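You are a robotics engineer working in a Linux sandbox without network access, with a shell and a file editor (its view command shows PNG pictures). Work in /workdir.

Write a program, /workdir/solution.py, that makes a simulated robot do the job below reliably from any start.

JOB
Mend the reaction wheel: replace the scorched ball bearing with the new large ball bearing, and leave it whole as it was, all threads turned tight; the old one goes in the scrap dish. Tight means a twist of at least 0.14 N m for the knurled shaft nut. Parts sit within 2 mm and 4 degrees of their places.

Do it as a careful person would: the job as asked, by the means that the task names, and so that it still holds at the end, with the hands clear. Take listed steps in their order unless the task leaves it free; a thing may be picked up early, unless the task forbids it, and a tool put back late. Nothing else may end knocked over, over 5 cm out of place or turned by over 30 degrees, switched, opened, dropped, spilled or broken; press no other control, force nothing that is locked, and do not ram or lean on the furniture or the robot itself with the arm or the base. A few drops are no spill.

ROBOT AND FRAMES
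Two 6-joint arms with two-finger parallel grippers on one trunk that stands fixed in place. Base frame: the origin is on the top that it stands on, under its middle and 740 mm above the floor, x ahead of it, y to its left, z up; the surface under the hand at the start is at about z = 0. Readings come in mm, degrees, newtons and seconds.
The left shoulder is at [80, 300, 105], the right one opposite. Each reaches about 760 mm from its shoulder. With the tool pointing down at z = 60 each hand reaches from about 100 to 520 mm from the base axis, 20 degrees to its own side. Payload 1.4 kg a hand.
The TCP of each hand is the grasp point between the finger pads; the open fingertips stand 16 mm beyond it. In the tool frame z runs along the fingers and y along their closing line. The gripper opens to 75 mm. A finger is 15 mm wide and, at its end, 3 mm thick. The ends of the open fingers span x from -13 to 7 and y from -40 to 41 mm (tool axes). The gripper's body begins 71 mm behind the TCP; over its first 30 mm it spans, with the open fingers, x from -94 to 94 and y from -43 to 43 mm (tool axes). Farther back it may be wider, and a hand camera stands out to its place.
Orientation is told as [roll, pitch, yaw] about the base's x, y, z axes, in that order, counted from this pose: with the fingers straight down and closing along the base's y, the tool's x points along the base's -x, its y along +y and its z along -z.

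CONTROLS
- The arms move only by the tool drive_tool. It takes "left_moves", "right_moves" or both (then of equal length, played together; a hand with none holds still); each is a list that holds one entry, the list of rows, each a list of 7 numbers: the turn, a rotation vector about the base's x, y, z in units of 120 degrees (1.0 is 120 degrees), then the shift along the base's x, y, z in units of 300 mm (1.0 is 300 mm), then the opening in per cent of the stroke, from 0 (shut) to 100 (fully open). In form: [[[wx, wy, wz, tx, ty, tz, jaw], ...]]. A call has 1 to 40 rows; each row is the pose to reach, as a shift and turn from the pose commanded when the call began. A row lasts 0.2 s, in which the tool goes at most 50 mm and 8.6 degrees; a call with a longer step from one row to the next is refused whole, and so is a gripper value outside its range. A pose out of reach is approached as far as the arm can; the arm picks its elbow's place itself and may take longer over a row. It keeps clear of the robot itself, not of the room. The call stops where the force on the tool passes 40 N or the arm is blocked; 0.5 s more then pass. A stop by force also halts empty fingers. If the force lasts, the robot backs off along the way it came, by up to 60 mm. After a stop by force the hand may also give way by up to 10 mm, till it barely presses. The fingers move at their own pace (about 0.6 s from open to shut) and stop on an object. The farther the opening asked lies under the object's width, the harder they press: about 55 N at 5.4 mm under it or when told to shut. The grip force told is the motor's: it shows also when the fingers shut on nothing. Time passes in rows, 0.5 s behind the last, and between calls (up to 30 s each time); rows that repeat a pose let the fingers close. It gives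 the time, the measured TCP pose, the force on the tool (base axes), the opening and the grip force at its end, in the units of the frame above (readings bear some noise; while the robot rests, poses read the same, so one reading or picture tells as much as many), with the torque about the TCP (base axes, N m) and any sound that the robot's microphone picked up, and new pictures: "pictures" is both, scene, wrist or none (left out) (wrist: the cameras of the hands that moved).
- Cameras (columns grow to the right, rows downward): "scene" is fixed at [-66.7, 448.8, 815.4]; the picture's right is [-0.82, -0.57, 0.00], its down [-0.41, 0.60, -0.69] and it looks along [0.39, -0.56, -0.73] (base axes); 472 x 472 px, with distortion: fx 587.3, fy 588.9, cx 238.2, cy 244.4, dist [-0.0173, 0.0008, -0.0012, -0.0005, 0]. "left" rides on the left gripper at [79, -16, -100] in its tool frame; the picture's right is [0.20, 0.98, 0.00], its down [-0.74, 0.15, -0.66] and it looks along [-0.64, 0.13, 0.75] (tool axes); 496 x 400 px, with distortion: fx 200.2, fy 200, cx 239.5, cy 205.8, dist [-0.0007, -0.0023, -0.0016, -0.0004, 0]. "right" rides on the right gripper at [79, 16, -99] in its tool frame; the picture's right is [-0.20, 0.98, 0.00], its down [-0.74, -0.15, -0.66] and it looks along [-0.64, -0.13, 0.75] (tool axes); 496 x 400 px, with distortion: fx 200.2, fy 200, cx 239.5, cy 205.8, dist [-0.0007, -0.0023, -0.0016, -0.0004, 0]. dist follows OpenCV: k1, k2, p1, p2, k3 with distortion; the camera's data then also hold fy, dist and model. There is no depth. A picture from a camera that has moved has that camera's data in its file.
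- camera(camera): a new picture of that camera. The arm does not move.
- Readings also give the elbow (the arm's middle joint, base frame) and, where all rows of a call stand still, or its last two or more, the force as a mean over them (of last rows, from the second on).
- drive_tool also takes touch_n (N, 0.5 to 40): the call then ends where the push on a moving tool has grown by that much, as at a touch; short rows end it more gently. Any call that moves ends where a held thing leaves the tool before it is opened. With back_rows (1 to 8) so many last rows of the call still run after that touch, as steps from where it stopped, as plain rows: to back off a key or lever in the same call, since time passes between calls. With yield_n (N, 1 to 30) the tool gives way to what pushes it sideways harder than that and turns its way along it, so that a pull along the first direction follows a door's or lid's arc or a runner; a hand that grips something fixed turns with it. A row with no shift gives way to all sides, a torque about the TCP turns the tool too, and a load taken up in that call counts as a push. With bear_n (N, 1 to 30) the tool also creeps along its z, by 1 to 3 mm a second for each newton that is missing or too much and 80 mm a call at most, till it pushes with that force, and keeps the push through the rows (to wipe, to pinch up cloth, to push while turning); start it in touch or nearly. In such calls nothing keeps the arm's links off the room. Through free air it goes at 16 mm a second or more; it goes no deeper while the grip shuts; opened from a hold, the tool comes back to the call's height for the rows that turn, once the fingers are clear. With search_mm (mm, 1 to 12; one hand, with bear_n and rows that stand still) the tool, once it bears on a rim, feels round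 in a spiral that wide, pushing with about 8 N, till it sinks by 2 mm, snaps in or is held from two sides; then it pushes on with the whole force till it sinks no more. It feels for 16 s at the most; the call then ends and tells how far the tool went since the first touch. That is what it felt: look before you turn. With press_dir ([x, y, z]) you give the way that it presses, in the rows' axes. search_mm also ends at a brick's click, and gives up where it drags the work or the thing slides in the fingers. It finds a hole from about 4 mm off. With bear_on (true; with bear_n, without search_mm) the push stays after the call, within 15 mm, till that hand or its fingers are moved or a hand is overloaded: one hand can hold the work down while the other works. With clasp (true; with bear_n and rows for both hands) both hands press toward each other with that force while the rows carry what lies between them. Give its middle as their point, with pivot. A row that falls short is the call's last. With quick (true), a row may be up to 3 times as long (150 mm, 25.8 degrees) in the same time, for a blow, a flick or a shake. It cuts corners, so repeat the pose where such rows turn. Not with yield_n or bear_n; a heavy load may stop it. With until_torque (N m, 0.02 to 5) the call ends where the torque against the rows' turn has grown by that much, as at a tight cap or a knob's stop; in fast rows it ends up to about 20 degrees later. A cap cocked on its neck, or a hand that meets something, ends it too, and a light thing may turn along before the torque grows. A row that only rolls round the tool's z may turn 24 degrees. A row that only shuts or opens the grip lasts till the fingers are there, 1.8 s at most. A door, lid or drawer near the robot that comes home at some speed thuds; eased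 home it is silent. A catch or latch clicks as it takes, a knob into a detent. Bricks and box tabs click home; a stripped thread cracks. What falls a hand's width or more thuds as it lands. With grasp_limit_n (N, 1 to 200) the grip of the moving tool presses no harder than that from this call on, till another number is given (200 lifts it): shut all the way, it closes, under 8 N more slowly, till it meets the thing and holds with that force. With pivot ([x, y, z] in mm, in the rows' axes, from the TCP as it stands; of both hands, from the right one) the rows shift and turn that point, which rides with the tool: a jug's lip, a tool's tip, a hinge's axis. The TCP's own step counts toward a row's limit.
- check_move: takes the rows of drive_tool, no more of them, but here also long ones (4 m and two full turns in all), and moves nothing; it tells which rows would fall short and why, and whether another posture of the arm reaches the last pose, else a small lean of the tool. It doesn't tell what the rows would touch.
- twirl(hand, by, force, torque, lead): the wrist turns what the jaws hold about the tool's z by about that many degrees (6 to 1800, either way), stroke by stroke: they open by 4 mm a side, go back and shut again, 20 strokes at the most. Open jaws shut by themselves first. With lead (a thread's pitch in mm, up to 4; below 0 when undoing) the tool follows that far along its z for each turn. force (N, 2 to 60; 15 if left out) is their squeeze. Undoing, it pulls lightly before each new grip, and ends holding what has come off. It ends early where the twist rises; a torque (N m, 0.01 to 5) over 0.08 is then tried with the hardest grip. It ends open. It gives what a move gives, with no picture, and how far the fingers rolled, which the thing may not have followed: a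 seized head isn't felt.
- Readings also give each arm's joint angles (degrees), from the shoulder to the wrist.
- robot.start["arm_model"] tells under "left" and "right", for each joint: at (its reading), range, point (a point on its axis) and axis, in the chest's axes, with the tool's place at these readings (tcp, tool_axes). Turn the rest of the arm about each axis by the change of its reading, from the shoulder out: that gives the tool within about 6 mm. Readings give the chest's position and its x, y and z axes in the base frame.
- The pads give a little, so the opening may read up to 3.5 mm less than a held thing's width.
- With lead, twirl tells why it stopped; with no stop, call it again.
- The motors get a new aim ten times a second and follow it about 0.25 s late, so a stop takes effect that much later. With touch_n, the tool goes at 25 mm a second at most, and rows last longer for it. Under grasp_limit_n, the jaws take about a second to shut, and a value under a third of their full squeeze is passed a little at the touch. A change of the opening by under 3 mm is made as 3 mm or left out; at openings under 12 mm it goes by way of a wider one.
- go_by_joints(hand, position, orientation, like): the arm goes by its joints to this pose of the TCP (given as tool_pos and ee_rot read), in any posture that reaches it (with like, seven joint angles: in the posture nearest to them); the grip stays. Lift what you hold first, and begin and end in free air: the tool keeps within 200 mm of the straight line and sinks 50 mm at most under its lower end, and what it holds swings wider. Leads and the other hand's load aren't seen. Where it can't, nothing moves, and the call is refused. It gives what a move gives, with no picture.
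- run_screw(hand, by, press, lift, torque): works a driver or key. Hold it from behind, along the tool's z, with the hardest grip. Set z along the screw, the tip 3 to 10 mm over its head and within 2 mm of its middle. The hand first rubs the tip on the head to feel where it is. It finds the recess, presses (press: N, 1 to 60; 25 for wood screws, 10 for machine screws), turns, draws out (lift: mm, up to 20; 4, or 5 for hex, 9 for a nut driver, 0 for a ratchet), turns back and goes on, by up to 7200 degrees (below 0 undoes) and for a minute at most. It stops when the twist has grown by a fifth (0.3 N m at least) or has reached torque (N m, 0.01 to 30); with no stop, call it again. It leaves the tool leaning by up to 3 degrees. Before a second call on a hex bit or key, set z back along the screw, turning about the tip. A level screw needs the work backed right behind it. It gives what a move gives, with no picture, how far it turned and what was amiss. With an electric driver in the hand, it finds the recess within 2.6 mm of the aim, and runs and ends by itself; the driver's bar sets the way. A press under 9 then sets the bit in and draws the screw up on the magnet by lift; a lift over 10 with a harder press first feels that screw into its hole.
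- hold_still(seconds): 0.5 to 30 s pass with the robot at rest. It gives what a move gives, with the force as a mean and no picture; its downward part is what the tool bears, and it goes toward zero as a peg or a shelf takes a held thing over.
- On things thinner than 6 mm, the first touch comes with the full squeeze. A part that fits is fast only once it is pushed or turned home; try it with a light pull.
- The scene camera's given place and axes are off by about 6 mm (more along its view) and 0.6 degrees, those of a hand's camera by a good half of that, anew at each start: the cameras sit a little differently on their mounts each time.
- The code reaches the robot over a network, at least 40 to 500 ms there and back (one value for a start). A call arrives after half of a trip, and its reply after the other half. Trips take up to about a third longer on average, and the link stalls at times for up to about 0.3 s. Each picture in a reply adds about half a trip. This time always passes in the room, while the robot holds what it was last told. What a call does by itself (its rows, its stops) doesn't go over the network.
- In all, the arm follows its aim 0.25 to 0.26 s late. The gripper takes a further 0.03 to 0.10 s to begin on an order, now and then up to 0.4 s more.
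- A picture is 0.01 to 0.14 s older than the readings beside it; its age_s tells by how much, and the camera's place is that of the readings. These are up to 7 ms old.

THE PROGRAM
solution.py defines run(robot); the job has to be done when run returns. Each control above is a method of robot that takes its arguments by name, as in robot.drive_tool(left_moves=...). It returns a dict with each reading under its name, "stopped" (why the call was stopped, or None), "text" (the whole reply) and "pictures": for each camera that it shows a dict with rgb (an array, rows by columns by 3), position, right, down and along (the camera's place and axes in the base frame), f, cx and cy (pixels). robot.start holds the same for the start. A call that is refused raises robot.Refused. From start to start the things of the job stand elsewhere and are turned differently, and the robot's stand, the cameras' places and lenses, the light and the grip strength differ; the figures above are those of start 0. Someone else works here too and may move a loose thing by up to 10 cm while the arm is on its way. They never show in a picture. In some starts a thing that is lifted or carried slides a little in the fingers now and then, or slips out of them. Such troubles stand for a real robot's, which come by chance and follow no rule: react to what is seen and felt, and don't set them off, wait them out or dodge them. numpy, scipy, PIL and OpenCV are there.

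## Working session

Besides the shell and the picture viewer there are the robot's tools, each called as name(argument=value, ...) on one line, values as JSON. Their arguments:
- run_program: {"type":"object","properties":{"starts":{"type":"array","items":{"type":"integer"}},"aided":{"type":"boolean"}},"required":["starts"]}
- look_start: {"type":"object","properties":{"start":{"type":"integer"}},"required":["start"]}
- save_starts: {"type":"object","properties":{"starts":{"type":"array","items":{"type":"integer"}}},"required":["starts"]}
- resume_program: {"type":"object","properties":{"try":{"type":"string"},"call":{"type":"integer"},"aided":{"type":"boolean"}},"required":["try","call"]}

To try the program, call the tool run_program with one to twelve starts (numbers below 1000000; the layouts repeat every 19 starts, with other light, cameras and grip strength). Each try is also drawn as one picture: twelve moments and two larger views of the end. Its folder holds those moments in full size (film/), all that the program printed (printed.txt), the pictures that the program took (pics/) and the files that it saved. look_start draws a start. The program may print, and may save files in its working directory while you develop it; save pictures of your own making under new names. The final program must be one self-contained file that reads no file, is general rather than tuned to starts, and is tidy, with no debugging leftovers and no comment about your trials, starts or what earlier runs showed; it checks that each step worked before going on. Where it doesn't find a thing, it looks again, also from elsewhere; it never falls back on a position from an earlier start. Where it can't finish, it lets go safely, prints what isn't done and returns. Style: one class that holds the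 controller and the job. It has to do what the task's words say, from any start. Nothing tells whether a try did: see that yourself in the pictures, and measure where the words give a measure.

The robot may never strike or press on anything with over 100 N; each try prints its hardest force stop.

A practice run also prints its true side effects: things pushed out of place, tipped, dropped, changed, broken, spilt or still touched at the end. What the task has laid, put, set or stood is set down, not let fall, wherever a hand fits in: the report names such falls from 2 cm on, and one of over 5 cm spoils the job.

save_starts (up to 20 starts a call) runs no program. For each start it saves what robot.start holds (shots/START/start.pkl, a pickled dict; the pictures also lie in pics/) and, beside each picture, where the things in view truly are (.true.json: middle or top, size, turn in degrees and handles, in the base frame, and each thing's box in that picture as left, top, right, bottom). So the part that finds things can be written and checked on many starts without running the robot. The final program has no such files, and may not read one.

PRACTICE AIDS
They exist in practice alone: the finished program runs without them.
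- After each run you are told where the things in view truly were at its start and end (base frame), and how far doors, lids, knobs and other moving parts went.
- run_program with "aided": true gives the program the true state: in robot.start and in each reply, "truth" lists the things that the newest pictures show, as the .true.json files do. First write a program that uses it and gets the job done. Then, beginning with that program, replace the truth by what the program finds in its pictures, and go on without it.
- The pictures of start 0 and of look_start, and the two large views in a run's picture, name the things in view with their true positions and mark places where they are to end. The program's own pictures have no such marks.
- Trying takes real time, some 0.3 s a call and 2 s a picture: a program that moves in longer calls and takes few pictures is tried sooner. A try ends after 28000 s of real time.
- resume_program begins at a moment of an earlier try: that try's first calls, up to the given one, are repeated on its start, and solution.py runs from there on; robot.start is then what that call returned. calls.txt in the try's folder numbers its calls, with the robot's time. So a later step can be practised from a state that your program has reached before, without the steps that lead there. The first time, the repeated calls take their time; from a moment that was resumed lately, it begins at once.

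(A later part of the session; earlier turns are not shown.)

View /tmp/a.png

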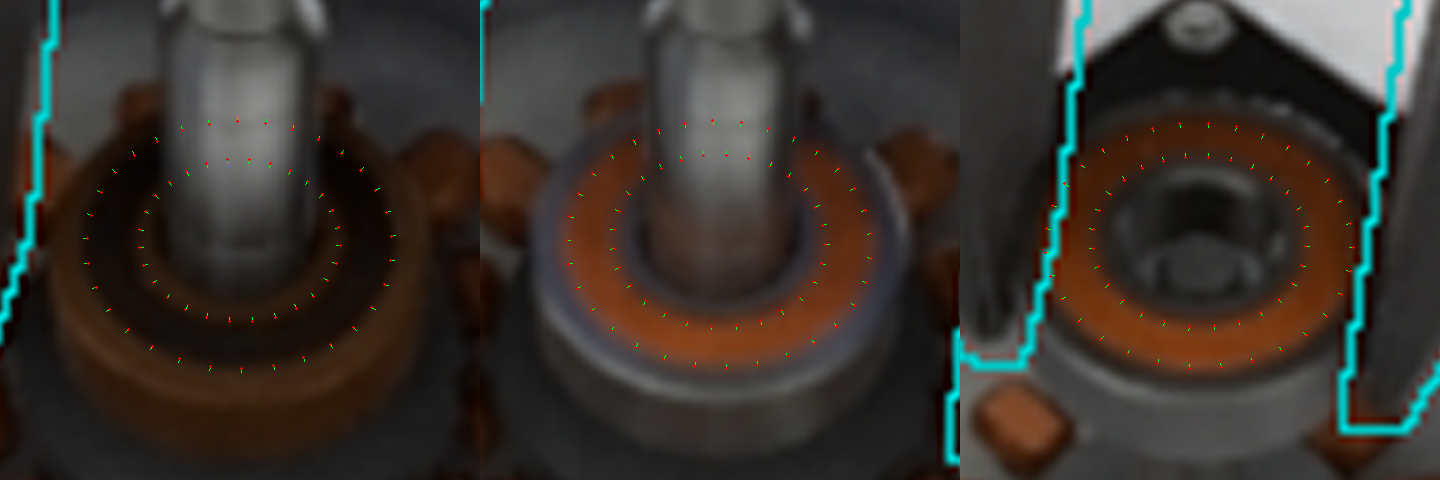

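```bash
cd /workdir; ls; ls dev; wc -l dev/p*.py; cat dev/p0_head.py
```

```text
dev
pics
runs
shots
solution.py
start0
__pycache__
bak1
bak2
build.py
dbg.py
ed.py
ev.py
job.py
mk.py
mont.py
off.py
old
p0_head.py
p1_arm.py
p2_eye.py
p3_hand.py
p4_job.py
p5_back.py
p9_main.py
plot.py
  174 dev/p0_head.py
  208 dev/p1_arm.py
  352 dev/p2_eye.py
  130 dev/p3_hand.py
  218 dev/p4_job.py
  234 dev/p5_back.py
   68 dev/p9_main.py
   14 dev/plot.py
 1398 total
"""Mend the reaction wheel: swap its scorched ball bearing for the new one.

Lengths are in mm, angles in degrees, forces in N. A pose is a 4 x 4 matrix in the base frame, and
a twist is a shift and a rotation vector about the pose's own origin, both along the base's axes.
"""
from functools import partial
from types import SimpleNamespace

import cv2
import numpy as np
from scipy import ndimage
from scipy.spatial.transform import Rotation

UP = np.array([0.0, 0.0, 1.0])
DOWN = np.diag([-1.0, 1.0, -1.0])

# Joints: spring rate in N mm per degree, the lag that friction causes, the gears' play each way.
STIFFNESS = np.array([1400.0, 1400.0, 1400.0, 175.0, 175.0, 87.0])
FRICTION = np.array([0.45, 0.7, 0.6, 0.3, 0.5, 0.65])
BACKLASH = np.array([0.15, 0, 0, 0, 0.1, 0.15])

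# Hand, in tool axes. A finger's y counts outward from its pad.
FINGER_EDGE = np.array([[-32.9, 0, -20], [-6.06, 0, 16], [7, 0, 16], [7, 2.72, 16],
                        [7, 7.5, -11.2], [7, 23.7, -50]])
FINGER_SECTIONS = [(16, -6.1, 2.8), (-11.2, -26.4, 7.5), (-60, -63, 28)]  # z, least x, thickness
BODY = [(-94, 5), (-45, 45), (-190, -66)]
CAMERA_BODY = [(55, 105), (-38, 38), (-135, -76)]
PAD_MIDDLE = np.array([-1.0, 0.0, 10.0])

# Weights on linear red, green and blue that bring a colour out.
LIGHT = np.array([1, 1, 1], np.float32) / 3
WARM = np.array([1, 0, -1], np.float32)
BLUE = -WARM
NOT_RED = np.array([-0.4, 0.7, 0.7], np.float32)


def warm_hue(low, high, least):
    """A test for colours between red (0) and yellow (1) that are at least that strong."""
    return lambda r, g, b: ((r - b > least) & (r > 1.8 * b)
                            & (g - b > low * (r - b)) & (g - b < high * (r - b)))


def is_blue(r, g, b):
    return (b - r > 0.04) & (b > 1.7 * r)


def is_grey(r, g, b):
    return (np.abs(r - b) < 0.2 * g) & (g > 0.05) & (g < 0.42)


def is_dark_spot(r, g, b):
    return 2.5 * g < cv2.morphologyEx(g.copy(), cv2.MORPH_CLOSE, np.ones((21, 21), np.uint8))


# profile: (height, radius) from the foot up; top: the whole height; seat: the foot's height in the
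# wheel; gates: heights over the seat at which it is centred on its way down; snug: the height under
# which the wheel holds it; width: the diameter that is gripped; toe: the fingertips' height over
# the foot in a grip.
# rings: (height, radius, side) of round edges, side being 1 where the channel rises outward by at
# least step; slope: how steeply the face falls away at them.
PARTS = {
    'cover': SimpleNamespace(
        profile=[(0, 56.5), (34, 56.5), (68, 30), (86, 15)], top=86, seat=18, gates=(68, 12), snug=8,
        width=30, toe=70.5, weight=2.0, colour=is_blue, channel=BLUE, step=0.012, slope=1.4,
        rings=[(68.3, 30, 1), (34.2, 56.45, -1)]),
    'nut': SimpleNamespace(
        profile=[(0, 14), (14, 14)], top=14, seat=65, gates=(13.5,), snug=7,
        width=28, toe=2.5, weight=0.5, colour=is_grey, channel=LIGHT, step=0.02, slope=0,
        rings=[(14, 4.4, 1), (14, 14, 1)]),
    'small bearing': SimpleNamespace(
        profile=[(0, 14), (10, 14)], top=10, seat=54, gates=(26, 14), snug=10,
        width=28, toe=3, weight=0.3, colour=is_blue, channel=BLUE, step=0.02, slope=0,
        rings=[(10.3, 8.6, 1), (10.3, 11.2, -1)]),
    'flywheel': SimpleNamespace(
        profile=[(0, 47), (14.5, 47), (37, 14)], top=37, seat=27, gates=(53,), snug=38,
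        width=43, toe=14, weight=3.7, colour=warm_hue(0.35, 0.7, 0.05), channel=WARM, step=0.03,
        slope=0, rings=[(14.5, 38, 1), (14.5, 46.95, -1)]),
    'old bearing': SimpleNamespace(
        profile=[(0, 16), (10, 16)], top=10, seat=26, gates=(), snug=38,
        width=32, toe=1, weight=0.4, colour=warm_hue(0.15, 0.45, 0.015), channel=WARM, step=0.004,
        slope=0, rings=[(10.3, 8.4, -1), (10.3, 12.7, 1)]),
    'new bearing': SimpleNamespace(
        profile=[(0, 16), (10, 16)], top=10, seat=26, gates=(54, 41), snug=38,
        width=32, toe=1, weight=0.4, colour=warm_hue(0.09, 0.35, 0.25), channel=WARM, step=0.12,
        slope=0, rings=[(10.3, 8.9, 1), (10.3, 12.87, -1)]),
}
DISH = SimpleNamespace(spans=[(-55, 55), (-40, 40), (0, 22)], top=22, floor=4,
                       colour=warm_hue(-0.15, 0.08, 0.07))
PLATE = np.array([[75.0, -80], [75, 80], [-75, 80], [-75, -80]])
LABEL = np.array([[-61.5, -60], [-72.3, -60], [-72.3, 60], [-61.5, 60]])
PLATE_TOP = 8.0
TRAY = [(8, 57), (24, 57), (36, 16), (76, 5)]
SHAFT_TIP = 75.0
PITCH = 1.25
ATTEMPTS = 7  # tries at each step
HOME = 2.0  # a part that is seen lower than this over its seat is home
TIGHT = 0.25  # N m at which a stroke ends; 0.14 is asked for
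STROKE = 110.0  # the hand rolls this far each way to turn the nut
# Places to look from: the hand's distance from its column, height and outward lean.
HIGH_STAND = (205, 200, 12)
SEARCH_STANDS = [(170, 150, 0), (260, 160, 6), (360, 160, 14), (450, 150, 22)]
LEAFLET_GAP = 150.0  # the leaflet stands behind the wheel; looking ends this far beyond the shaft
WIDE_REACHES = (12, 8, 5, 3, 2, 1.5)  # pixels searched for edges while the arm's errors are unknown


def turn(vector):
    return cv2.Rodrigues(np.radians(np.asarray(vector, float)))[0]


def pose(position, rotation=np.eye(3)):
    result = np.eye(4)
    result[:3, :3], result[:3, 3] = rotation, position
    return result


def carry(frame, points):
    return np.asarray(points, float) @ frame[:3, :3].T + frame[:3, 3]


def nudge(frame, twist):
    return pose(frame[:3, 3] + twist[:3], turn(twist[3:]) @ frame[:3, :3])


def gap(goal, frame):
    """The twist that takes frame to goal."""
    spin = Rotation.from_matrix(goal[:3, :3] @ frame[:3, :3].T).as_rotvec(degrees=True)
    return np.r_[goal[:3, 3] - frame[:3, 3], spin]


def unit(vectors):
    return vectors / (np.linalg.norm(vectors, axis=-1, keepdims=True) + 1e-12)


def circle(height, radius, count=64):
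    angles = np.arange(count) * 2 * np.pi / count
    return np.c_[radius * np.cos(angles), radius * np.sin(angles), np.full(count, float(height))]


def solid(profile):
    return np.vstack([circle(height, radius) for height, radius in profile])


def box(spans):
    return np.array(np.meshgrid(*spans), float).reshape(3, -1).T


def ring(height, radius, side):
    """Points round a level edge, each with the edge's direction."""
    points = circle(height, radius, int(20 + radius))
    return np.c_[points, side * unit(np.cross(UP, points))]


def silhouette(points, eye):
    """Points along the outline of a convex body as the eye sees it, each with its direction."""
    ahead = unit(points.mean(axis=0) - eye)
    right = unit(np.cross(ahead, [0.3, 0.2, 1.0]))
    local = (points - eye) @ np.c_[right, np.cross(ahead, right), ahead]
    flat = (local[:, :2] / local[:, 2:]).astype(np.float32)
    hull, edges = points[cv2.convexHull(flat, clockwise=True, returnPoints=False)[:, 0]], []
    for start, end in zip(hull, np.roll(hull, -1, axis=0)):
        count = int(np.linalg.norm(end - start) / 4) + 1
        shares = (np.arange(count)[:, None] + 0.5) / count
        edges.append(np.c_[start + shares * (end - start),
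                           np.tile(unit(end - start), (count, 1))])
    return np.vstack(edges)


def stroke(start, end, count):
    """Points along a straight edge, each with the edge's direction."""
    start, end = np.asarray(start, float), np.asarray(end, float)
    points = start + np.linspace(0.1, 0.9, count)[:, None] * (end - start)
    return np.c_[points, np.tile(unit(end - start), (count, 1))]
```

```bash
cd /workdir; cat dev/p1_arm.py; cat dev/mk.py; cat dev/dbg.py
```

```text
class WheelMender:
    """One arm does the job. Its camera tells where the hand and the parts truly are."""

    def __init__(self, robot):
        self.robot = robot
        self.now = dict(robot.start)
        self.model = robot.start['arm_model']
        self.held = None
        self.blocked = False
        self.places = {}  # poses of the things on the table
        self.lost_at = {}  # where missing things were last
        self.snags = []  # places where something unseen was in the way
        self.stack = dict.fromkeys(['old bearing', 'flywheel', 'small bearing', 'nut', 'cover'], 0.0)
        self.aims = {hand: self.read_pose(hand) for hand in ('left', 'right')}
        self.learn_arm('left')

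    # ---------------------------------------------------------------- the arm's model

    def learn_arm(self, hand):
        self.hand, model = hand, self.model[hand]
        chest = pose(self.now['chest position'], np.transpose(self.now['chest axes']))
        self.moving = np.linalg.norm(model['axis'], axis=1) > 0.5
        self.home = np.array(model['at'])[self.moving]
        self.limits = np.array(model['range'])[self.moving] + [2.5, -2.5]
        self.points = carry(chest, model['point'])[self.moving]
        self.axes = unit(np.array(model['axis'])[self.moving] @ chest[:3, :3].T)
        tool_axes = Rotation.from_matrix(np.transpose(model['tool_axes'])).as_matrix()
        self.tool_home = chest @ pose(model['tcp'], tool_axes)
        self.column = self.points[0, :2]
        self.inward = -np.sign(self.column[1])
        self.jaw = self.now[self.hand + '_width']
        self.bias, self.lag = np.zeros(6), FRICTION.copy()
        self.force = np.zeros(3)
        # Unknowns: joint zeros, the hand's twist on its flange, a local rest, the jig's x, y, yaw.
        self.error = np.zeros(21)
        self.doubt = np.diag(np.square([1, 1, 1, 2.5, 2.5, 2.5] + [0.7] * 3 + [0.4] * 3
                                       + [1] * 3 + [0.3] * 3 + [40, 40, 10]))
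        self.mount = None
        self.q = np.array(self.now[self.hand + '_joint angles'])[self.moving]
        self.read_joints()
        self.q_seen = self.q

    def read_pose(self, hand):
        spin = Rotation.from_euler('xyz', self.now[hand + '_ee_rot'], degrees=True).as_matrix()
        return pose(self.now[hand + '_tool_pos'], spin @ DOWN)

    def read_joints(self):
        """The links' angles: the motors' (from the tool's finer reading) less the gears' play."""
        rough = np.array(self.now[self.hand + '_joint angles'])[self.moving]
        motors = self.solve(self.read_pose(self.hand), rough, self.chain)[0]
        self.q = np.clip(self.q, motors - BACKLASH, motors + BACKLASH)
        self.width = self.now[self.hand + '_width']

    def chain(self, q):
        """The tool's pose as the motors tell it, and its twist per degree of each joint."""
        frame, points, axes = np.eye(4), [], []
        for axis, point, angle in zip(self.axes, self.points, q - self.home):
            points.append(carry(frame, point))
            axes.append(frame[:3, :3] @ axis)
            spin = turn(axis * angle)
            frame = frame @ pose(point - spin @ point, spin)
        tool = frame @ self.tool_home
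        return tool, np.c_[np.radians(np.cross(axes, tool[:3, 3] - points)), axes].T

    def true_chain(self, q):
        tool, jacobian = self.chain(q + self.error[:6])
        mount = self.error[6:12].reshape(2, 3) @ tool[:3, :3].T
        return nudge(tool, mount.ravel() + self.error[12:18]), jacobian

    @property
    def aim(self):
        return self.aims[self.hand]

    @property
    def tool(self):
        return self.true_chain(self.q)[0]

    @property
    def jig(self):
        return pose([*self.error[18:20], 0], turn(UP * self.error[20]))

    def solve(self, goal, q, chain=None):
        """Joint angles for a pose, and whether the arm can take them."""
        weight = np.array([1, 1, 1, 3.5, 3.5, 3.5])
        for _ in range(30):
            tool, jacobian = (chain or self.true_chain)(q)
            miss = gap(goal, tool) * weight
            if np.abs(miss).max() < 0.01:
                return q, bool(np.all((q > self.limits[:, 0]) & (q < self.limits[:, 1])))
            slope = jacobian * weight[:, None]
            step = np.linalg.solve(slope.T @ slope + 0.003 * np.eye(6), slope.T @ miss)
            q = q + step * min(1, 25 / np.abs(step).max())
        return q, False

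    def bearing_of(self, point):
        """The direction of a point as seen from the arm's column."""
        return np.degrees(np.arctan2(point[1] - self.column[1], point[0] - self.column[0]))

    def around(self, direction, distance, height):
        return np.r_[self.column, height] + turn(UP * direction)[:, 0] * distance

    def joints_for(self, goal):
        """Joint angles for a pose with the elbow up, or None if it is out of reach."""
        direction = self.bearing_of(goal[:3, 3])
        heading = turn(-UP * direction) @ goal[:3, 1]
        seed = np.array([self.home[0] + direction * self.axes[0, 2], 20, 95, 65, 90, 0])
        seed[5] = np.degrees(np.arctan2(-heading[0], heading[1]))
        q, good = self.solve(goal, seed)
        return q if good else None

    # ---------------------------------------------------------------- moving

    def call(self, control, **arguments):
        try:
            reply = getattr(self.robot, control)(**arguments)
        except self.robot.Refused as error:
            raise RuntimeError('a call was refused: %s' % error) from error
        self.now.update({'pictures': {}, 'stopped': None, **reply})
        self.read_joints()
        return reply

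    def drive(self, aims, **options):
        """Send commanded poses as rows; tell whether they ran out before a stop on torque."""
        while aims:
            batch, aims = aims[:40], aims[40:]
            twists = [gap(aim, self.aim) for aim in batch]
            rows = [[*(t[3:] / 120), *(t[:3] / 300), min(self.jaw / 0.75, 100.0)] for t in twists]
            extra = dict(options, pictures='none') if aims else options
            reply = self.call('drive_tool', **{self.hand + '_moves': [np.array(rows).tolist()]},
                              **extra)
            trouble = reply['stopped'] or next((key for key in reply if 'out of reach' in key), None)
            self.aims[self.hand] = self.read_pose(self.hand) if trouble else batch[-1]
            self.blocked = bool(reply['stopped'])
            if self.held and trouble:
                self.call('hold_still', seconds=0.5)
            if self.held and self.width < PARTS[self.held.name].width - 6:
                name = self.held.name
                self.lost_at[name], self.held = self.load_foot(), None
                raise RuntimeError('the %s slipped out of the fingers' % name)
            if trouble and 'until_torque' not in options:
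                raise RuntimeError('a move was cut short: %s' % trouble)
            if trouble:
                return False
        return True

    def between(self, start, end, share):
        """Joint angles part way along a path that swings evenly round the arm's column."""
        q = start + share * (end - start)
        ends = [self.true_chain(angles)[0][:3, 3] for angles in (start, end)]
        polar = np.array([[self.bearing_of(p), np.linalg.norm(p[:2] - self.column), p[2]]
                          for p in ends])
        goal = pose(self.around(*(polar[0] + share * (polar[1] - polar[0]))),
                    self.true_chain(q)[0][:3, :3])
        exact, good = self.solve(goal, q)
        return exact if good else q

    def go(self, *goals, jaw=None, push=0.0, speed=200.0, spin=35.0, free=True, **options):
        """Take the hand through true poses, bearing what it holds and pushing upward by push.

        The command leads each joint by its friction and by what its spring gives under the load.
        After a move through free air, what is still missing corrects that lead.
        """
        path, lifts = [self.q], [self.force]
        force = UP * (push + (PARTS[self.held.name].weight if self.held else 0))
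        for goal in goals:
            start, end = path[-1], self.solve(goal, path[-1])
            end = end[0] if end[1] else self.joints_for(goal)
            if end is None:
                raise RuntimeError('a place is out of reach')
            twist = gap(goal, self.true_chain(start)[0])
            swing = max(np.linalg.norm(twist[3:]), abs(end[5] - start[5]))
            seconds = 1.6 * max(np.linalg.norm(twist[:3]) / speed, swing / spin,
                                np.linalg.norm(force - lifts[-1]) / 30)
            count = max(int(np.ceil(seconds / 0.2)), 1)
            shares = (1 - np.cos(np.pi * np.arange(1, count + 1) / count)) / 2
            path += [self.between(start, end, share) for share in shares]
            lifts += [lifts[-1] + share * (force - lifts[-1]) for share in shares]

        def give(q, lift):
            return np.degrees(self.chain(q)[1][:3].T @ lift) / STIFFNESS

        lead = self.solve(self.aim, self.q, self.chain)[0] - self.q - give(self.q, self.force)
        side = np.clip((lead - self.bias) / self.lag, -1, 1)
        aims = []
        if jaw is not None and jaw != self.jaw:
            self.jaw, aims = jaw, [self.aim]
        for before, q, lift in zip(path, path[1:], lifts[1:]):
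            side = np.clip(side + (q - before) / 0.05, -1, 1)
            angles = q + self.bias + side * self.lag + give(q, lift)
            aim = self.chain(np.clip(angles, *(self.limits + [-2, 2]).T))[0]
            last = aims[-1] if aims else self.aim
            twist = gap(aim, last)
            longest = 3 if options.get('quick') else 1
            count = int(max(np.linalg.norm(twist[:3]) / 48, np.linalg.norm(twist[3:]) / 8.3)
                        / longest) + 1
            aims += [nudge(last, twist * k / count) for k in range(1, count + 1)]
        self.force, self.q = force, path[max(len(path) - 4, 0)]
        done = self.drive(aims, **options)
        if done and free:
            miss = np.clip(path[-1] - self.q, -0.6, 0.6) * (np.abs(side) > 0.99)
            self.bias += 0.45 * miss
            self.lag = np.clip(self.lag + 0.25 * side * miss, FRICTION / 2, FRICTION * 2)
        return done

    def set_jaw(self, width, **options):
        self.jaw = width
        return self.drive([self.aim], **options)

"""python3 dev/mk.py [resume=RUN:CALL] [stop=NAME] [extra=FILE] [final]"""
import sys; sys.path.insert(0,'/workdir/dev')
import build
a=dict(x.split('=') if '=' in x else (x,1) for x in sys.argv[1:]); src=build.source()
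if 'final' not in a:
    r=a.get('resume'); r=r and (r.split(':')[0],int(r.split(':')[1]))
    src+='\n\nextra=None\n'+(open(a['extra']).read() if 'extra' in a else '')+f"\nimport sys; sys.path.insert(0,'/workdir/dev')\nimport dbg\nrun=dbg.make(globals(),{r!r},{a.get('stop')!r},extra)\n"
open('/workdir/solution.py','w').write(src); compile(src,'s','exec')
"""development wrapper: logging, checkpoints, resuming"""
import sys,pickle,types,os,traceback,copy,json
import numpy as np
np.set_printoptions(precision=2,suppress=True,linewidth=220)
def f(a,n=1): return '['+' '.join(f'{x:.{n}f}' for x in np.ravel(a))+']'
def make(G,resume=None,stop=None,extra=None):
    W=G['WheelMender']; gap=G['gap']
    class Dev(W):
        n=0
        def __init__(s,robot):
            s.views=[]; s.true={}
            if resume:
                s.__dict__.update(pickle.load(open(f'/workdir/runs/{resume[0]}/ck_{resume[1]}.pkl','rb'))); s.robot=robot; s.now['pictures']={}
            else: W.__init__(s,robot); s.note_true(robot.start)
        def note_true(s,o):
            for t in o.get('truth',[]) or []:
                if 'centre' in t: s.true[t['name']]=t
        def call(s,control,**k):
            o=W.call(s,control,**k); s.n+=1; s.note_true(o)
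            ex=[l for l in o['text'].split('\n') if not l.startswith(('left_','right_','clock','chest','left joints','right joints','truth','{','picture'))and l.strip()]
            ex=[l[:160] for l in ex if 'png' not in l]
            if ex or o['stopped']: print('   !!',s.n,o['stopped'],ex)
            return o
        def rel(s,T): return (np.linalg.inv(s.jig)@T)[:3,3]
        def go(s,*goals,**k):
            mot=lambda T:s.solve(T,s.q,s.chain)[0]
            a0=mot(s.aim); m0=mot(s.read_pose(s.hand)); q0=s.q; t0=s.now['clock']; b0,l0=s.bias.copy(),s.lag.copy()
            r=W.go(s,*goals,**k); o=s.now
            open('joints.txt','a').write(json.dumps(dict(n=s.n,dt=o['clock']-t0,a0=list(a0),m0=list(m0),a1=list(mot(s.aim)),m1=list(mot(s.read_pose(s.hand))),want=list(s.solve(goals[-1],s.q)[0]),q0=list(q0),q1=list(s.q),free=k.get('free',True),force=s.force[2],bias=list(b0),lag=list(l0),ok=bool(r)))+'\n')
            print(f" {s.n} t{o['clock']:.0f} go",f(s.rel(goals[-1])),'miss',f(gap(goals[-1],s.tool)),'F',f(o[s.hand+'_contact_force']),'Tz %.2f w %.1f'%(o[s.hand+'_ft_torque'][2],s.width),{a:b for a,b in k.items() if a in('push','jaw')} or '')
            return r
        def set_jaw(s,w,**k):
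            T=s.tool; r=W.set_jaw(s,w,**k); print(f" {s.n} jaw",w,'->',s.width,s.now[s.hand+'_grip_force'],'moved',f(gap(s.tool,T))); return r
        def register(s,v,*a):
            T=np.linalg.inv(s.jig)@s.true_chain(v.q)[0]; r=W.register(s,v,*a)
            print('     reg',r,f(gap(np.linalg.inv(s.jig)@v.tool,T),2) if r else '')
            d=copy.copy(v); d.image=v.image.astype(np.float16); d.held=copy.deepcopy(v.held); d.jig=s.jig; d.n=s.n; d.mount=s.mount.copy(); d.true=copy.deepcopy(s.true); d.stack=dict(s.stack); s.views.append(d)
            return r
        def fit_part(s,v,name,T,*a,**k):
            r=W.fit_part(s,v,name,T,*a,**k); z=r.pose[:3,2]
            print('     fit',name,r.count,'%.2f'%r.share,'at',f(s.rel(r.pose),2),'tilt',f(np.degrees(z[:2])),'moved',f(gap(r.pose,T)[:5]),'sd',f(np.sqrt(np.diag(r.doubt))[:5],2)); return r
        def nut_height(s,v,g):
            r=W.nut_height(s,v,g); print('     nut height',r and round(r,2),'guess %.2f'%g); return r
        def shaft_height(s,v,n):
            r=W.shaft_height(s,v,n); print('     shaft height',n,r and round(r,2)); return r
        def see_dish(s,v):
            r=W.see_dish(s,v); print('     dish',r and (r.count,round(r.share,2),f(s.rel(r.pose)),round(gap(r.pose,np.eye(4))[5]))); return r
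        def recover(s,n):
            s.check('recover'); W.recover(s,n); s.check('recovered')
        def truths(s):
            o=s.true.get('wheel0') or s.true.get('wheel cover')
            if o:
                s.true.setdefault('wheel0',o)
                print('   TRUTH',' | '.join(f"{n[:9]} {f(np.array(t['centre'][:2])-o['centre'][:2],0)} z{t['foot_top_z'][0]:.0f} tilt{t['tilt']}" for n,t in s.true.items() if n[:4] not in('leaf','whee','meta','wris') or n=='wheel cover'))
        def check(s,name):
            d={k:v for k,v in s.__dict__.items() if k not in('robot','views')}; d['now']={k:v for k,v in s.now.items() if k!='pictures'}
            pickle.dump(d,open(f'ck_{s.n}.pkl','wb')); print(f"== {name}: checkpoint {s.n} t={s.now['clock']:.0f} bias",f(s.bias,2),'lag',f(s.lag,2),'err',f(s.error[:6]),'jig',f(s.error[18:]),{k:f(s.rel(v)[:2],0) for k,v in s.places.items()}); s.truths()
        def steps(s):
            out=[]; on=not resume; 
            def wrap(i,name,fn):
                def g():
                    s.stage=i; s.check(name); fn()
                return name,g
            for i,(name,fn) in enumerate(W.steps(s)):
                if name==stop: break
                if not resume or i>=s.stage: out.append(wrap(i,name,fn))
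            s.last_stage=i+(name!=stop)
            return out
    def run(robot):
        m=Dev(robot)
        try:
            if extra is None or not getattr(extra,'only',0): m.work(); m.stage=m.last_stage
            if extra: m.check('extra'); extra(m)
            m.check('end')
        except Exception: traceback.print_exc(file=sys.stdout); m.check('failed')
        finally: pickle.dump(m.views,open('views.pkl','wb'))
    return run
```

```bash
cd /workdir; cat dev/p2_eye.py
```

```text
    # ---------------------------------------------------------------- seeing

    def snap(self):
        """The newest picture of the hand's camera, in linear light with the table as white."""
        if self.hand not in self.now['pictures']:
            self.call('camera', camera=self.hand)
        picture = self.now['pictures'].pop(self.hand)
        if self.mount is None:
            axes = np.transpose([picture['right'], picture['down'], picture['along']])
            self.mount = np.linalg.inv(self.read_pose(self.hand)) @ pose(
                picture['position'], Rotation.from_matrix(axes).as_matrix())
        image = (picture['rgb'].astype(np.float32) / 255) ** 2.2
        pixels = image[::4, ::4].reshape(-1, 3)
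        light = pixels @ LIGHT
        white = np.median(pixels[light >= np.percentile(light, 75)], axis=0)
        return SimpleNamespace(
            image=image / white, q=self.q, width=self.width, held=self.held,
            matrix=np.array([[picture['f'], 0, picture['cx']],
                             [0, picture.get('fy', picture['f']), picture['cy']], [0, 0, 1]]),
            dist=np.array(picture.get('dist', np.zeros(5)), float))

    def orient(self, view):
        """Place a view's camera by the arm's model as it stands, and mask the hand in it."""
        view.tool = self.true_chain(view.q)[0]
        view.camera = view.tool @ self.mount
        view.eye = view.camera[:3, 3]
        view.blind = self.shade(view, [carry(view.tool, c) for c in self.hand_pieces(view.width)])
        return view

    @staticmethod
    def hand_pieces(width):
        """Corners of convex pieces that make up the hand, in tool axes."""
        pieces = [box(BODY)]
        for side in (1, -1):
            sections = [box([(x, 7), (side * width / 2, side * (width / 2 + thick)), (z,)])
                        for z, x, thick in FINGER_SECTIONS]
            pieces += [np.vstack(pair) for pair in zip(sections, sections[1:])]
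        return pieces

    @staticmethod
    def project(view, points):
        local = (np.asarray(points, float) - view.eye) @ view.camera[:3, :3]
        x, y = np.moveaxis(local[..., :2] / np.maximum(local[..., 2:], 1.0), -1, 0)
        k1, k2, p1, p2, k3 = view.dist
        r = np.minimum(x * x + y * y, 3.5)
        gain = 1 + r * (k1 + r * (k2 + r * k3))
        bent = np.stack([x * gain + 2 * p1 * x * y + p2 * (r + 2 * x * x),
                         y * gain + p1 * (r + 2 * y * y) + 2 * p2 * x * y], -1)
        return bent * np.diag(view.matrix)[:2] + view.matrix[:2, 2]

    @staticmethod
    def ground(view, pixels, height):
        """Where the rays through pixels meet a level plane; far away for those that rise."""
        flat = cv2.undistortPoints(np.reshape(pixels, (-1, 1, 2)).astype(float), view.matrix,
                                   view.dist)[:, 0]
        rays = np.c_[flat, np.ones(len(flat))] @ view.camera[:3, :3].T
        return view.eye + rays * (height - view.eye[2]) / np.minimum(rays[:, 2:], -1e-3)

    def shade(self, view, pieces, margin=2):
        """A mask of what convex pieces cover in a view."""
        mask = np.zeros(view.image.shape[:2], np.uint8)
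        for piece in pieces:
            corners = np.clip(self.project(view, piece), -3e4, 3e4).round().astype(np.int32)
            cv2.fillConvexPoly(mask, cv2.convexHull(corners), 1)
        return cv2.dilate(mask, np.ones((2 * margin + 1,) * 2, np.uint8))

    @staticmethod
    def sample(image, pixels, border=0.0, mode=cv2.INTER_LINEAR):
        grid = pixels.astype(np.float32).reshape(-1, pixels.shape[-2], 2)
        values = cv2.remap(image, grid, None, mode, borderValue=(border,) * 4)
        return values.reshape(pixels.shape[:-1] + image.shape[2:])

    def hides(self, mask, pixels):
        inner = np.pad(mask[4:-4, 4:-4], 4, constant_values=1)
        return self.sample(inner, pixels, 1, cv2.INTER_NEAREST) > 0

    def trace(self, view, frame, outline):
        """An outline's points in the base frame and in the picture, with its normals there."""
        edges = outline(carry(np.linalg.inv(frame), view.eye))
        points = carry(frame, edges[:, :3])
        pixels = self.project(view, points)
        along = unit(self.project(view, carry(frame, edges[:, :3] + 0.2 * edges[:, 3:])) - pixels)
        return points, pixels, along[:, ::-1] * [-1, 1]

    def scan(self, view, frame, outline, plane, blind, shifts):
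        """The one of these shifts that lays an outline on the strongest rising edges."""
        points, _, normals = self.trace(view, frame, outline)
        pixels = self.project(view, points + shifts[:, None])
        smooth = np.sqrt(np.maximum(cv2.GaussianBlur(plane, (0, 0), 0.8), 0) + 0.01)
        rise = self.sample(smooth, pixels + 1.5 * normals) - self.sample(smooth,
                                                                         pixels - 1.5 * normals)
        scores = (np.clip(rise, -0.1, 0.25) * ~self.hides(blind, pixels)).mean(axis=1)
        return nudge(frame, np.r_[shifts[scores.argmax()], 0, 0, 0]), scores.max()

    def fit(self, view, frame, doubt, outline, plane, blind, is_edge, reaches=(4, 2.5, 1.5, 1.5)):
        """Move a pose till its outline lies on the picture's edges; doubt is its covariance."""
        twist, prior = np.zeros(6), np.linalg.inv(doubt)
        for reach in reaches:
            start = nudge(frame, twist)
            points, pixels, normals = self.trace(view, start, outline)
            steps = np.arange(-reach - 3, reach + 3.01, 0.5)
            across = pixels[:, None] + steps[:, None] * normals[:, None]
            along = (normals[:, ::-1] * [0.7, -0.7])[:, None]
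            values = sum(self.sample(plane, across + k * along, mode=cv2.INTER_CUBIC)
                         for k in (-1, 0, 1)) / 3
            slope = ndimage.gaussian_filter1d(values, 1.5, axis=1, order=1)
            rows, peak = np.arange(len(points)), slope[:, 6:-6].argmax(axis=1) + 6
            a, b, c = (slope[rows, peak + k] for k in (-1, 0, 1))
            offset = steps[peak] + 0.25 * (a - c) / np.minimum(a - 2 * b + c, -1e-9)
            shown = ~self.hides(blind, pixels)
            good = shown & (b >= a) & (b >= c) & is_edge(values[rows, peak - 4],
                                                         values[rows, peak + 4])
            pull = np.stack([((self.project(view, points + 0.05 * axis) - pixels) * normals).sum(1)
                             for axis in np.eye(3)], -1) / 0.05
            jacobian = np.c_[pull, np.radians(np.cross(points - start[:3, 3], pull))][good]
            offset, change = offset[good], np.zeros(6)
            for loose in (4, 2, 1, 1, 1):
                miss = offset - jacobian @ change
                weight = 1 / (0.3 ** 2 * (1 + (miss / (0.2 * reach * loose)) ** 2))
                known = jacobian.T @ (jacobian * weight[:, None]) + prior
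                change = np.linalg.solve(known, jacobian.T @ (weight * offset) - prior @ twist)
            twist = twist + change
        count = int((np.abs(offset - jacobian @ change) < 0.5).sum())
        return SimpleNamespace(pose=nudge(frame, twist), doubt=np.linalg.inv(known), count=count,
                               share=count / max(shown.sum(), 1))

    def fit_fingers(self, view):
        """Find the camera's true place on the hand from the fingers' outlines."""
        edges = []
        for side in (1, -1):
            corners = (FINGER_EDGE + [0, view.width / 2, 0]) * [1, side, 1]
            corners[-1] = corners[-2] + 0.65 * (corners[-1] - corners[-2])
            for start, end, count in zip(corners, corners[1:], (12, 3, 2, 8, 8)):
                edges.append(stroke(start, end, count) * [1, 1, 1, -side, -side, -side])
        edges = np.vstack(edges)
        self.orient(view)
        plane, blind = view.image @ LIGHT, np.zeros_like(view.blind)
        shifts = box([np.arange(-14, 14.1)] * 2 + [(-6, 0, 6)]) @ view.camera[:3, :3].T
        rough = self.scan(view, view.tool, lambda eye: edges, plane, blind, shifts)[0]
        found = self.fit(view, rough, np.diag([25.0] * 3 + [1e-4] * 3), lambda eye: edges, plane,
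                         blind, lambda low, high: (low < 0.35 * high) & (high > 0.2))
        return carry(np.linalg.inv(view.tool), found.pose[:3, 3]), found.count

    @staticmethod
    def jig_outline(eye):
        edges = []
        for start, end in zip(PLATE, np.roll(PLATE, -1, axis=0)):
            faces_eye = (start + end) @ (eye[:2] - start) > 0
            height = 0 if faces_eye else PLATE_TOP
            edges += [stroke([*a, height], [*b, height], 20) for a, b in
                      ((start, start + 0.55 * (end - start)), (start + 0.45 * (end - start), end))]
        for start, end, count in zip(LABEL, np.roll(LABEL, -1, axis=0), (3, 30, 3, 30)):
            edges.append(stroke([*start, PLATE_TOP + 0.2], [*end, PLATE_TOP + 0.2], count))
        return np.vstack(edges)

    @staticmethod
    def part_outline(name, eye):
        part, edges = PARTS[name], []
        for points in (ring(*edge) for edge in part.rings):
            normals = UP + part.slope * unit(points[:, :3] * [1, 1, 0])
            edges.append(points[((eye - points[:, :3]) * normals).sum(axis=1) > 0])
        if name == 'cover':
            foot = ring(*part.profile[0], -1)
            edges.append(foot[((eye - foot[:, :3]) * unit(foot[:, :3])).sum(axis=1) > 35])
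        return np.vstack(edges)

    def on_shaft(self, name, height=None):
        """A part's pose in the wheel: at a height over its seat, or where it is known to be."""
        return self.jig @ pose(UP * (PARTS[name].seat + (self.stack[name] if height is None
                                                          else height)))

    def behind_load(self, view):
        """A mask of what the hand and its load hide."""
        if not view.held:
            return view.blind
        load = carry(view.tool @ view.held.pose, solid(PARTS[view.held.name].profile))
        return view.blind | self.shade(view, [load], 3)

    def fit_jig(self, view, reaches=(6, 3, 2, 1.5)):
        """Fit the jig's plate and label; also give the fit's slope along the unknowns."""
        self.orient(view)
        pieces = [carry(self.jig, solid(TRAY))]
        pieces += [carry(self.on_shaft(name), solid(PARTS[name].profile)) for name in self.stack]
        lever = np.eye(6)
        lever[:3, 3:] = np.radians(np.cross(np.eye(3), self.jig[:3, 3] - view.tool[:3, 3])).T
        hand = np.c_[self.true_chain(view.q)[1], np.kron(np.eye(2), view.tool[:3, :3]), np.eye(6)]
        slope = np.c_[-lever @ hand, np.eye(6)[:, [0, 1, 5]]]
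        found = self.fit(view, self.jig, slope @ self.doubt @ slope.T, self.jig_outline,
                         view.image @ LIGHT, self.behind_load(view) | self.shade(view, pieces, 3),
                         lambda low, high: (low < 0.12 * high) & (high > 0.2), reaches)
        return found, slope

    def register(self, view, reaches=(6, 3, 2, 1.5)):
        """Correct the arm's model by the jig in a view; tell whether the jig was seen."""
        keep = np.ones(21)
        keep[12:18] = np.exp(-np.abs(view.q - self.q_seen).max() / 40)
        drift = (1 - keep[12] ** 2) * np.square([1] * 3 + [0.3] * 3)
        self.error *= keep
        self.doubt *= np.outer(keep, keep)
        self.doubt[12:18, 12:18] += np.diag(drift + np.square([0.3] * 3 + [0.1] * 3))
        self.q_seen = view.q
        found, slope = self.fit_jig(view, reaches)
        view.registered = found.count >= 30 and found.share > 0.45
        if view.registered:
            before = slope @ self.doubt @ slope.T
            gain = self.doubt @ slope.T @ np.linalg.inv(before)
            seen = np.linalg.inv(view.tool) @ found.pose
            for _ in range(3):
                self.error += gain @ gap(self.true_chain(view.q)[0] @ seen, self.jig)
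            self.doubt += gain @ (found.doubt - before) @ gain.T
            self.orient(view)
        return view.registered

    def look(self):
        view = self.snap()
        self.register(view)
        return view

    def fit_part(self, view, name, frame, spread, span=0):
        """Fit a part near a pose; spread: its doubt sideways, in height and in tilt."""
        part = PARTS[name]
        plane = view.image @ part.channel

        def outline(eye):
            return self.part_outline(name, eye)

        if span:
            steps = np.arange(-span, span + 0.1, max(0.8, span / 25))
            frame = self.scan(view, frame, outline, plane, view.blind, box([steps, steps, [0]]))[0]
        side, height, tilt = spread
        found = self.fit(view, frame, np.diag(np.square([side, side, height, tilt, tilt, 0.01])),
                         outline, plane, view.blind, lambda low, high: high - low > part.step)
        found.good = found.count >= 14 and found.share > 0.35
        return found

    def nut_hole(self, view, frame):
        """The middle of the dark hole in the nut's top, taken to be at that pose's height."""
        edges, plane = ring(*PARTS['nut'].rings[0]), view.image @ LIGHT
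        steps = np.arange(-4, 4.1, 0.5)
        frame = self.scan(view, frame, lambda eye: edges, plane, view.blind,
                          box([steps, steps, [0]]))[0]
        found = self.fit(view, frame, np.diag(np.square([2, 2] + [0.01] * 4)), lambda eye: edges,
                         plane, view.blind, lambda low, high: low < 0.7 * high, (2, 1.5))
        return carry(found.pose, UP * PARTS['nut'].top) if found.count >= 12 else None

    def nut_height(self, view, guess):
        """The nut's height over its seat, or None if it is not seen on the shaft's axis."""
        hole = self.nut_hole(view, self.on_shaft('nut', guess))
        if hole is None:
            return None
        ray, aside = hole - view.eye, (hole - self.jig[:3, 3])[:2]
        back = aside @ ray[:2] / (ray[:2] @ ray[:2])
        return guess - back * ray[2] if np.linalg.norm(aside - back * ray[:2]) < 0.9 else None

    def shaft_height(self, view, name):
        """How far over its seat a view shows a part on the shaft, or None if it isn't there."""
        if name == 'nut':
            heights = [self.nut_height(view, guess) for guess in (2, 6)]
            return next((height for height in heights if height is not None), None)
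        shifts = box([[0], [0], np.arange(-2, SHAFT_TIP - PARTS[name].seat, 0.8)])
        frame = self.scan(view, self.on_shaft(name, 0), lambda eye: self.part_outline(name, eye),
                          view.image @ PARTS[name].channel, view.blind, shifts)[0]
        found = self.fit_part(view, name, frame, (0.3, 2, 1.5))
        if not found.good or np.linalg.norm(found.pose[:2, 3] - self.jig[:2, 3]) > 4:
            return None
        rim = carry(found.pose, circle(*PARTS[name].profile[0]))[:, 2]
        return max(rim.mean(), rim.max() - 1.5) - PARTS[name].seat

    def blobs(self, view, colour, height):
        """The outlines of all patches of a colour, as points on a level plane."""
        mask = colour(*np.moveaxis(cv2.GaussianBlur(view.image, (0, 0), 0.6), -1, 0))
        mask = cv2.morphologyEx((mask & (view.blind == 0)).astype(np.uint8), cv2.MORPH_CLOSE,
                                np.ones((3, 3), np.uint8))
        for contour in cv2.findContours(mask, cv2.RETR_EXTERNAL, cv2.CHAIN_APPROX_NONE)[0]:
            if len(contour) >= 10:
                points = self.ground(view, contour, height)[:, :2]
                if np.linalg.norm(points - self.column, axis=1).max() < 780:
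                    yield points.astype(np.float32)

    def sightings(self, view, name):
        """Fits of a part that lies in a view, begun at its last place and at likely patches."""
        (_, inner, _), (height, outer, _) = PARTS[name].rings
        starts = [self.places[name]] if name in self.places else []
        for colour in [PARTS[name].colour] + [is_dark_spot] * (name == 'nut'):
            for points in self.blobs(view, colour, height):
                middle, size = cv2.minEnclosingCircle(points)
                if (0.7 * inner < size < 1.9 * outer
                        and np.linalg.norm(middle - self.jig[:2, 3]) > TRAY[0][1]):
                    starts.append(pose([*middle, PLATE_TOP * self.on_jig(middle, 0)]))
        fits = [self.fit_part(view, name, start, (4, 2.5, 0.3), 7 + outer / 2) for start in starts
                if 30 < (start[:3, 3] - view.eye) @ view.camera[:3, 2]
                and np.linalg.norm(start[:3, 3] - view.eye) < 480]
        return [found for found in fits
                if found.count >= 22 and found.share > (0.66 if name == 'nut' else 0.42)]

    def on_jig(self, point, margin):
        local = carry(np.linalg.inv(self.jig), [*point[:2], 0])[:2]
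        return bool(np.all(np.abs(local) < PLATE.max(axis=0) + margin))

    def see_dish(self, view):
        """The scrap dish's pose as fitted in a view, or None."""
        def outline(eye):
            return silhouette(box(DISH.spans), eye)

        plane, blind, fits = view.image @ NOT_RED, self.behind_load(view), []
        steps = np.arange(-24, 24.1, 3)
        for points in self.blobs(view, DISH.colour, DISH.top / 2):
            middle, sides, _ = cv2.minAreaRect(points)
            if 50 < max(sides) < 220:
                rough = max((self.scan(view, pose([*middle, 0], turn(UP * yaw)), outline, plane,
                                       blind, box([steps, steps, [0]]))
                             for yaw in range(0, 180, 8)), key=lambda pair: pair[1])[0]
                fits.append(self.fit(view, rough, np.diag(np.square([6, 6, 2.5, 0.3, 0.3, 6])),
                                     outline, plane, blind, lambda low, high: low < 0.6 * high,
                                     WIDE_REACHES))
        return max((found for found in fits if found.count >= 30 and found.share > 0.35),
                   key=lambda found: found.count, default=None)

    def find_jig(self, view):
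        """Look for the jig under each blue patch of the cover's size, at any turn."""
        self.orient(view)
        cover, best = PARTS['cover'], (45, None)
        plane = view.image @ LIGHT
        steps = np.arange(-24, 24.1, 3)
        for points in self.blobs(view, is_blue, cover.seat + cover.rings[-1][0]):
            middle, size = cv2.minEnclosingCircle(points)
            if not 40 < size < 95:
                continue
            tries = [self.scan(view, pose([*middle, 0], turn(UP * yaw)), self.jig_outline, plane,
                               view.blind, box([steps, steps, [0]])) for yaw in range(-180, 180, 5)]
            for frame, _ in sorted(tries, key=lambda pair: -pair[1])[:6]:
                self.error[18:] = [*frame[:2, 3], gap(frame, np.eye(4))[5]]
                count = self.fit_jig(view, WIDE_REACHES)[0].count
                if count > best[0]:
                    best = (count, self.error[18:].copy())
        return best

    def clear_table(self, views):
        """A grid of table points, and how far each is from all that isn't plain, bare table."""
        grid = box([np.arange(0, 700, 5), np.arange(-750, 750, 5), [0]])
        clear = np.zeros(len(grid), bool)
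        for view in views:
            light = np.log(cv2.GaussianBlur(view.image @ LIGHT, (0, 0), 1) + 0.01)
            rough = cv2.morphologyEx(light, cv2.MORPH_GRADIENT, np.ones((3, 3), np.uint8))
            tint = np.ptp(cv2.blur(view.image, (3, 3)), axis=2)
            taken = (light < np.log(0.4)) | (rough > 0.1) | (tint > 0.16) | (view.blind > 0)
            pixels = self.project(view, grid).reshape(300, -1, 2)
            clear |= (~self.hides(taken.astype(np.uint8), pixels).ravel()
                      & (np.linalg.norm(grid - view.eye, axis=1) < 600))
        room = ndimage.distance_transform_edt(np.pad(clear.reshape(300, -1), 1))[1:-1, 1:-1]
        return grid, 5 * room.ravel()
```

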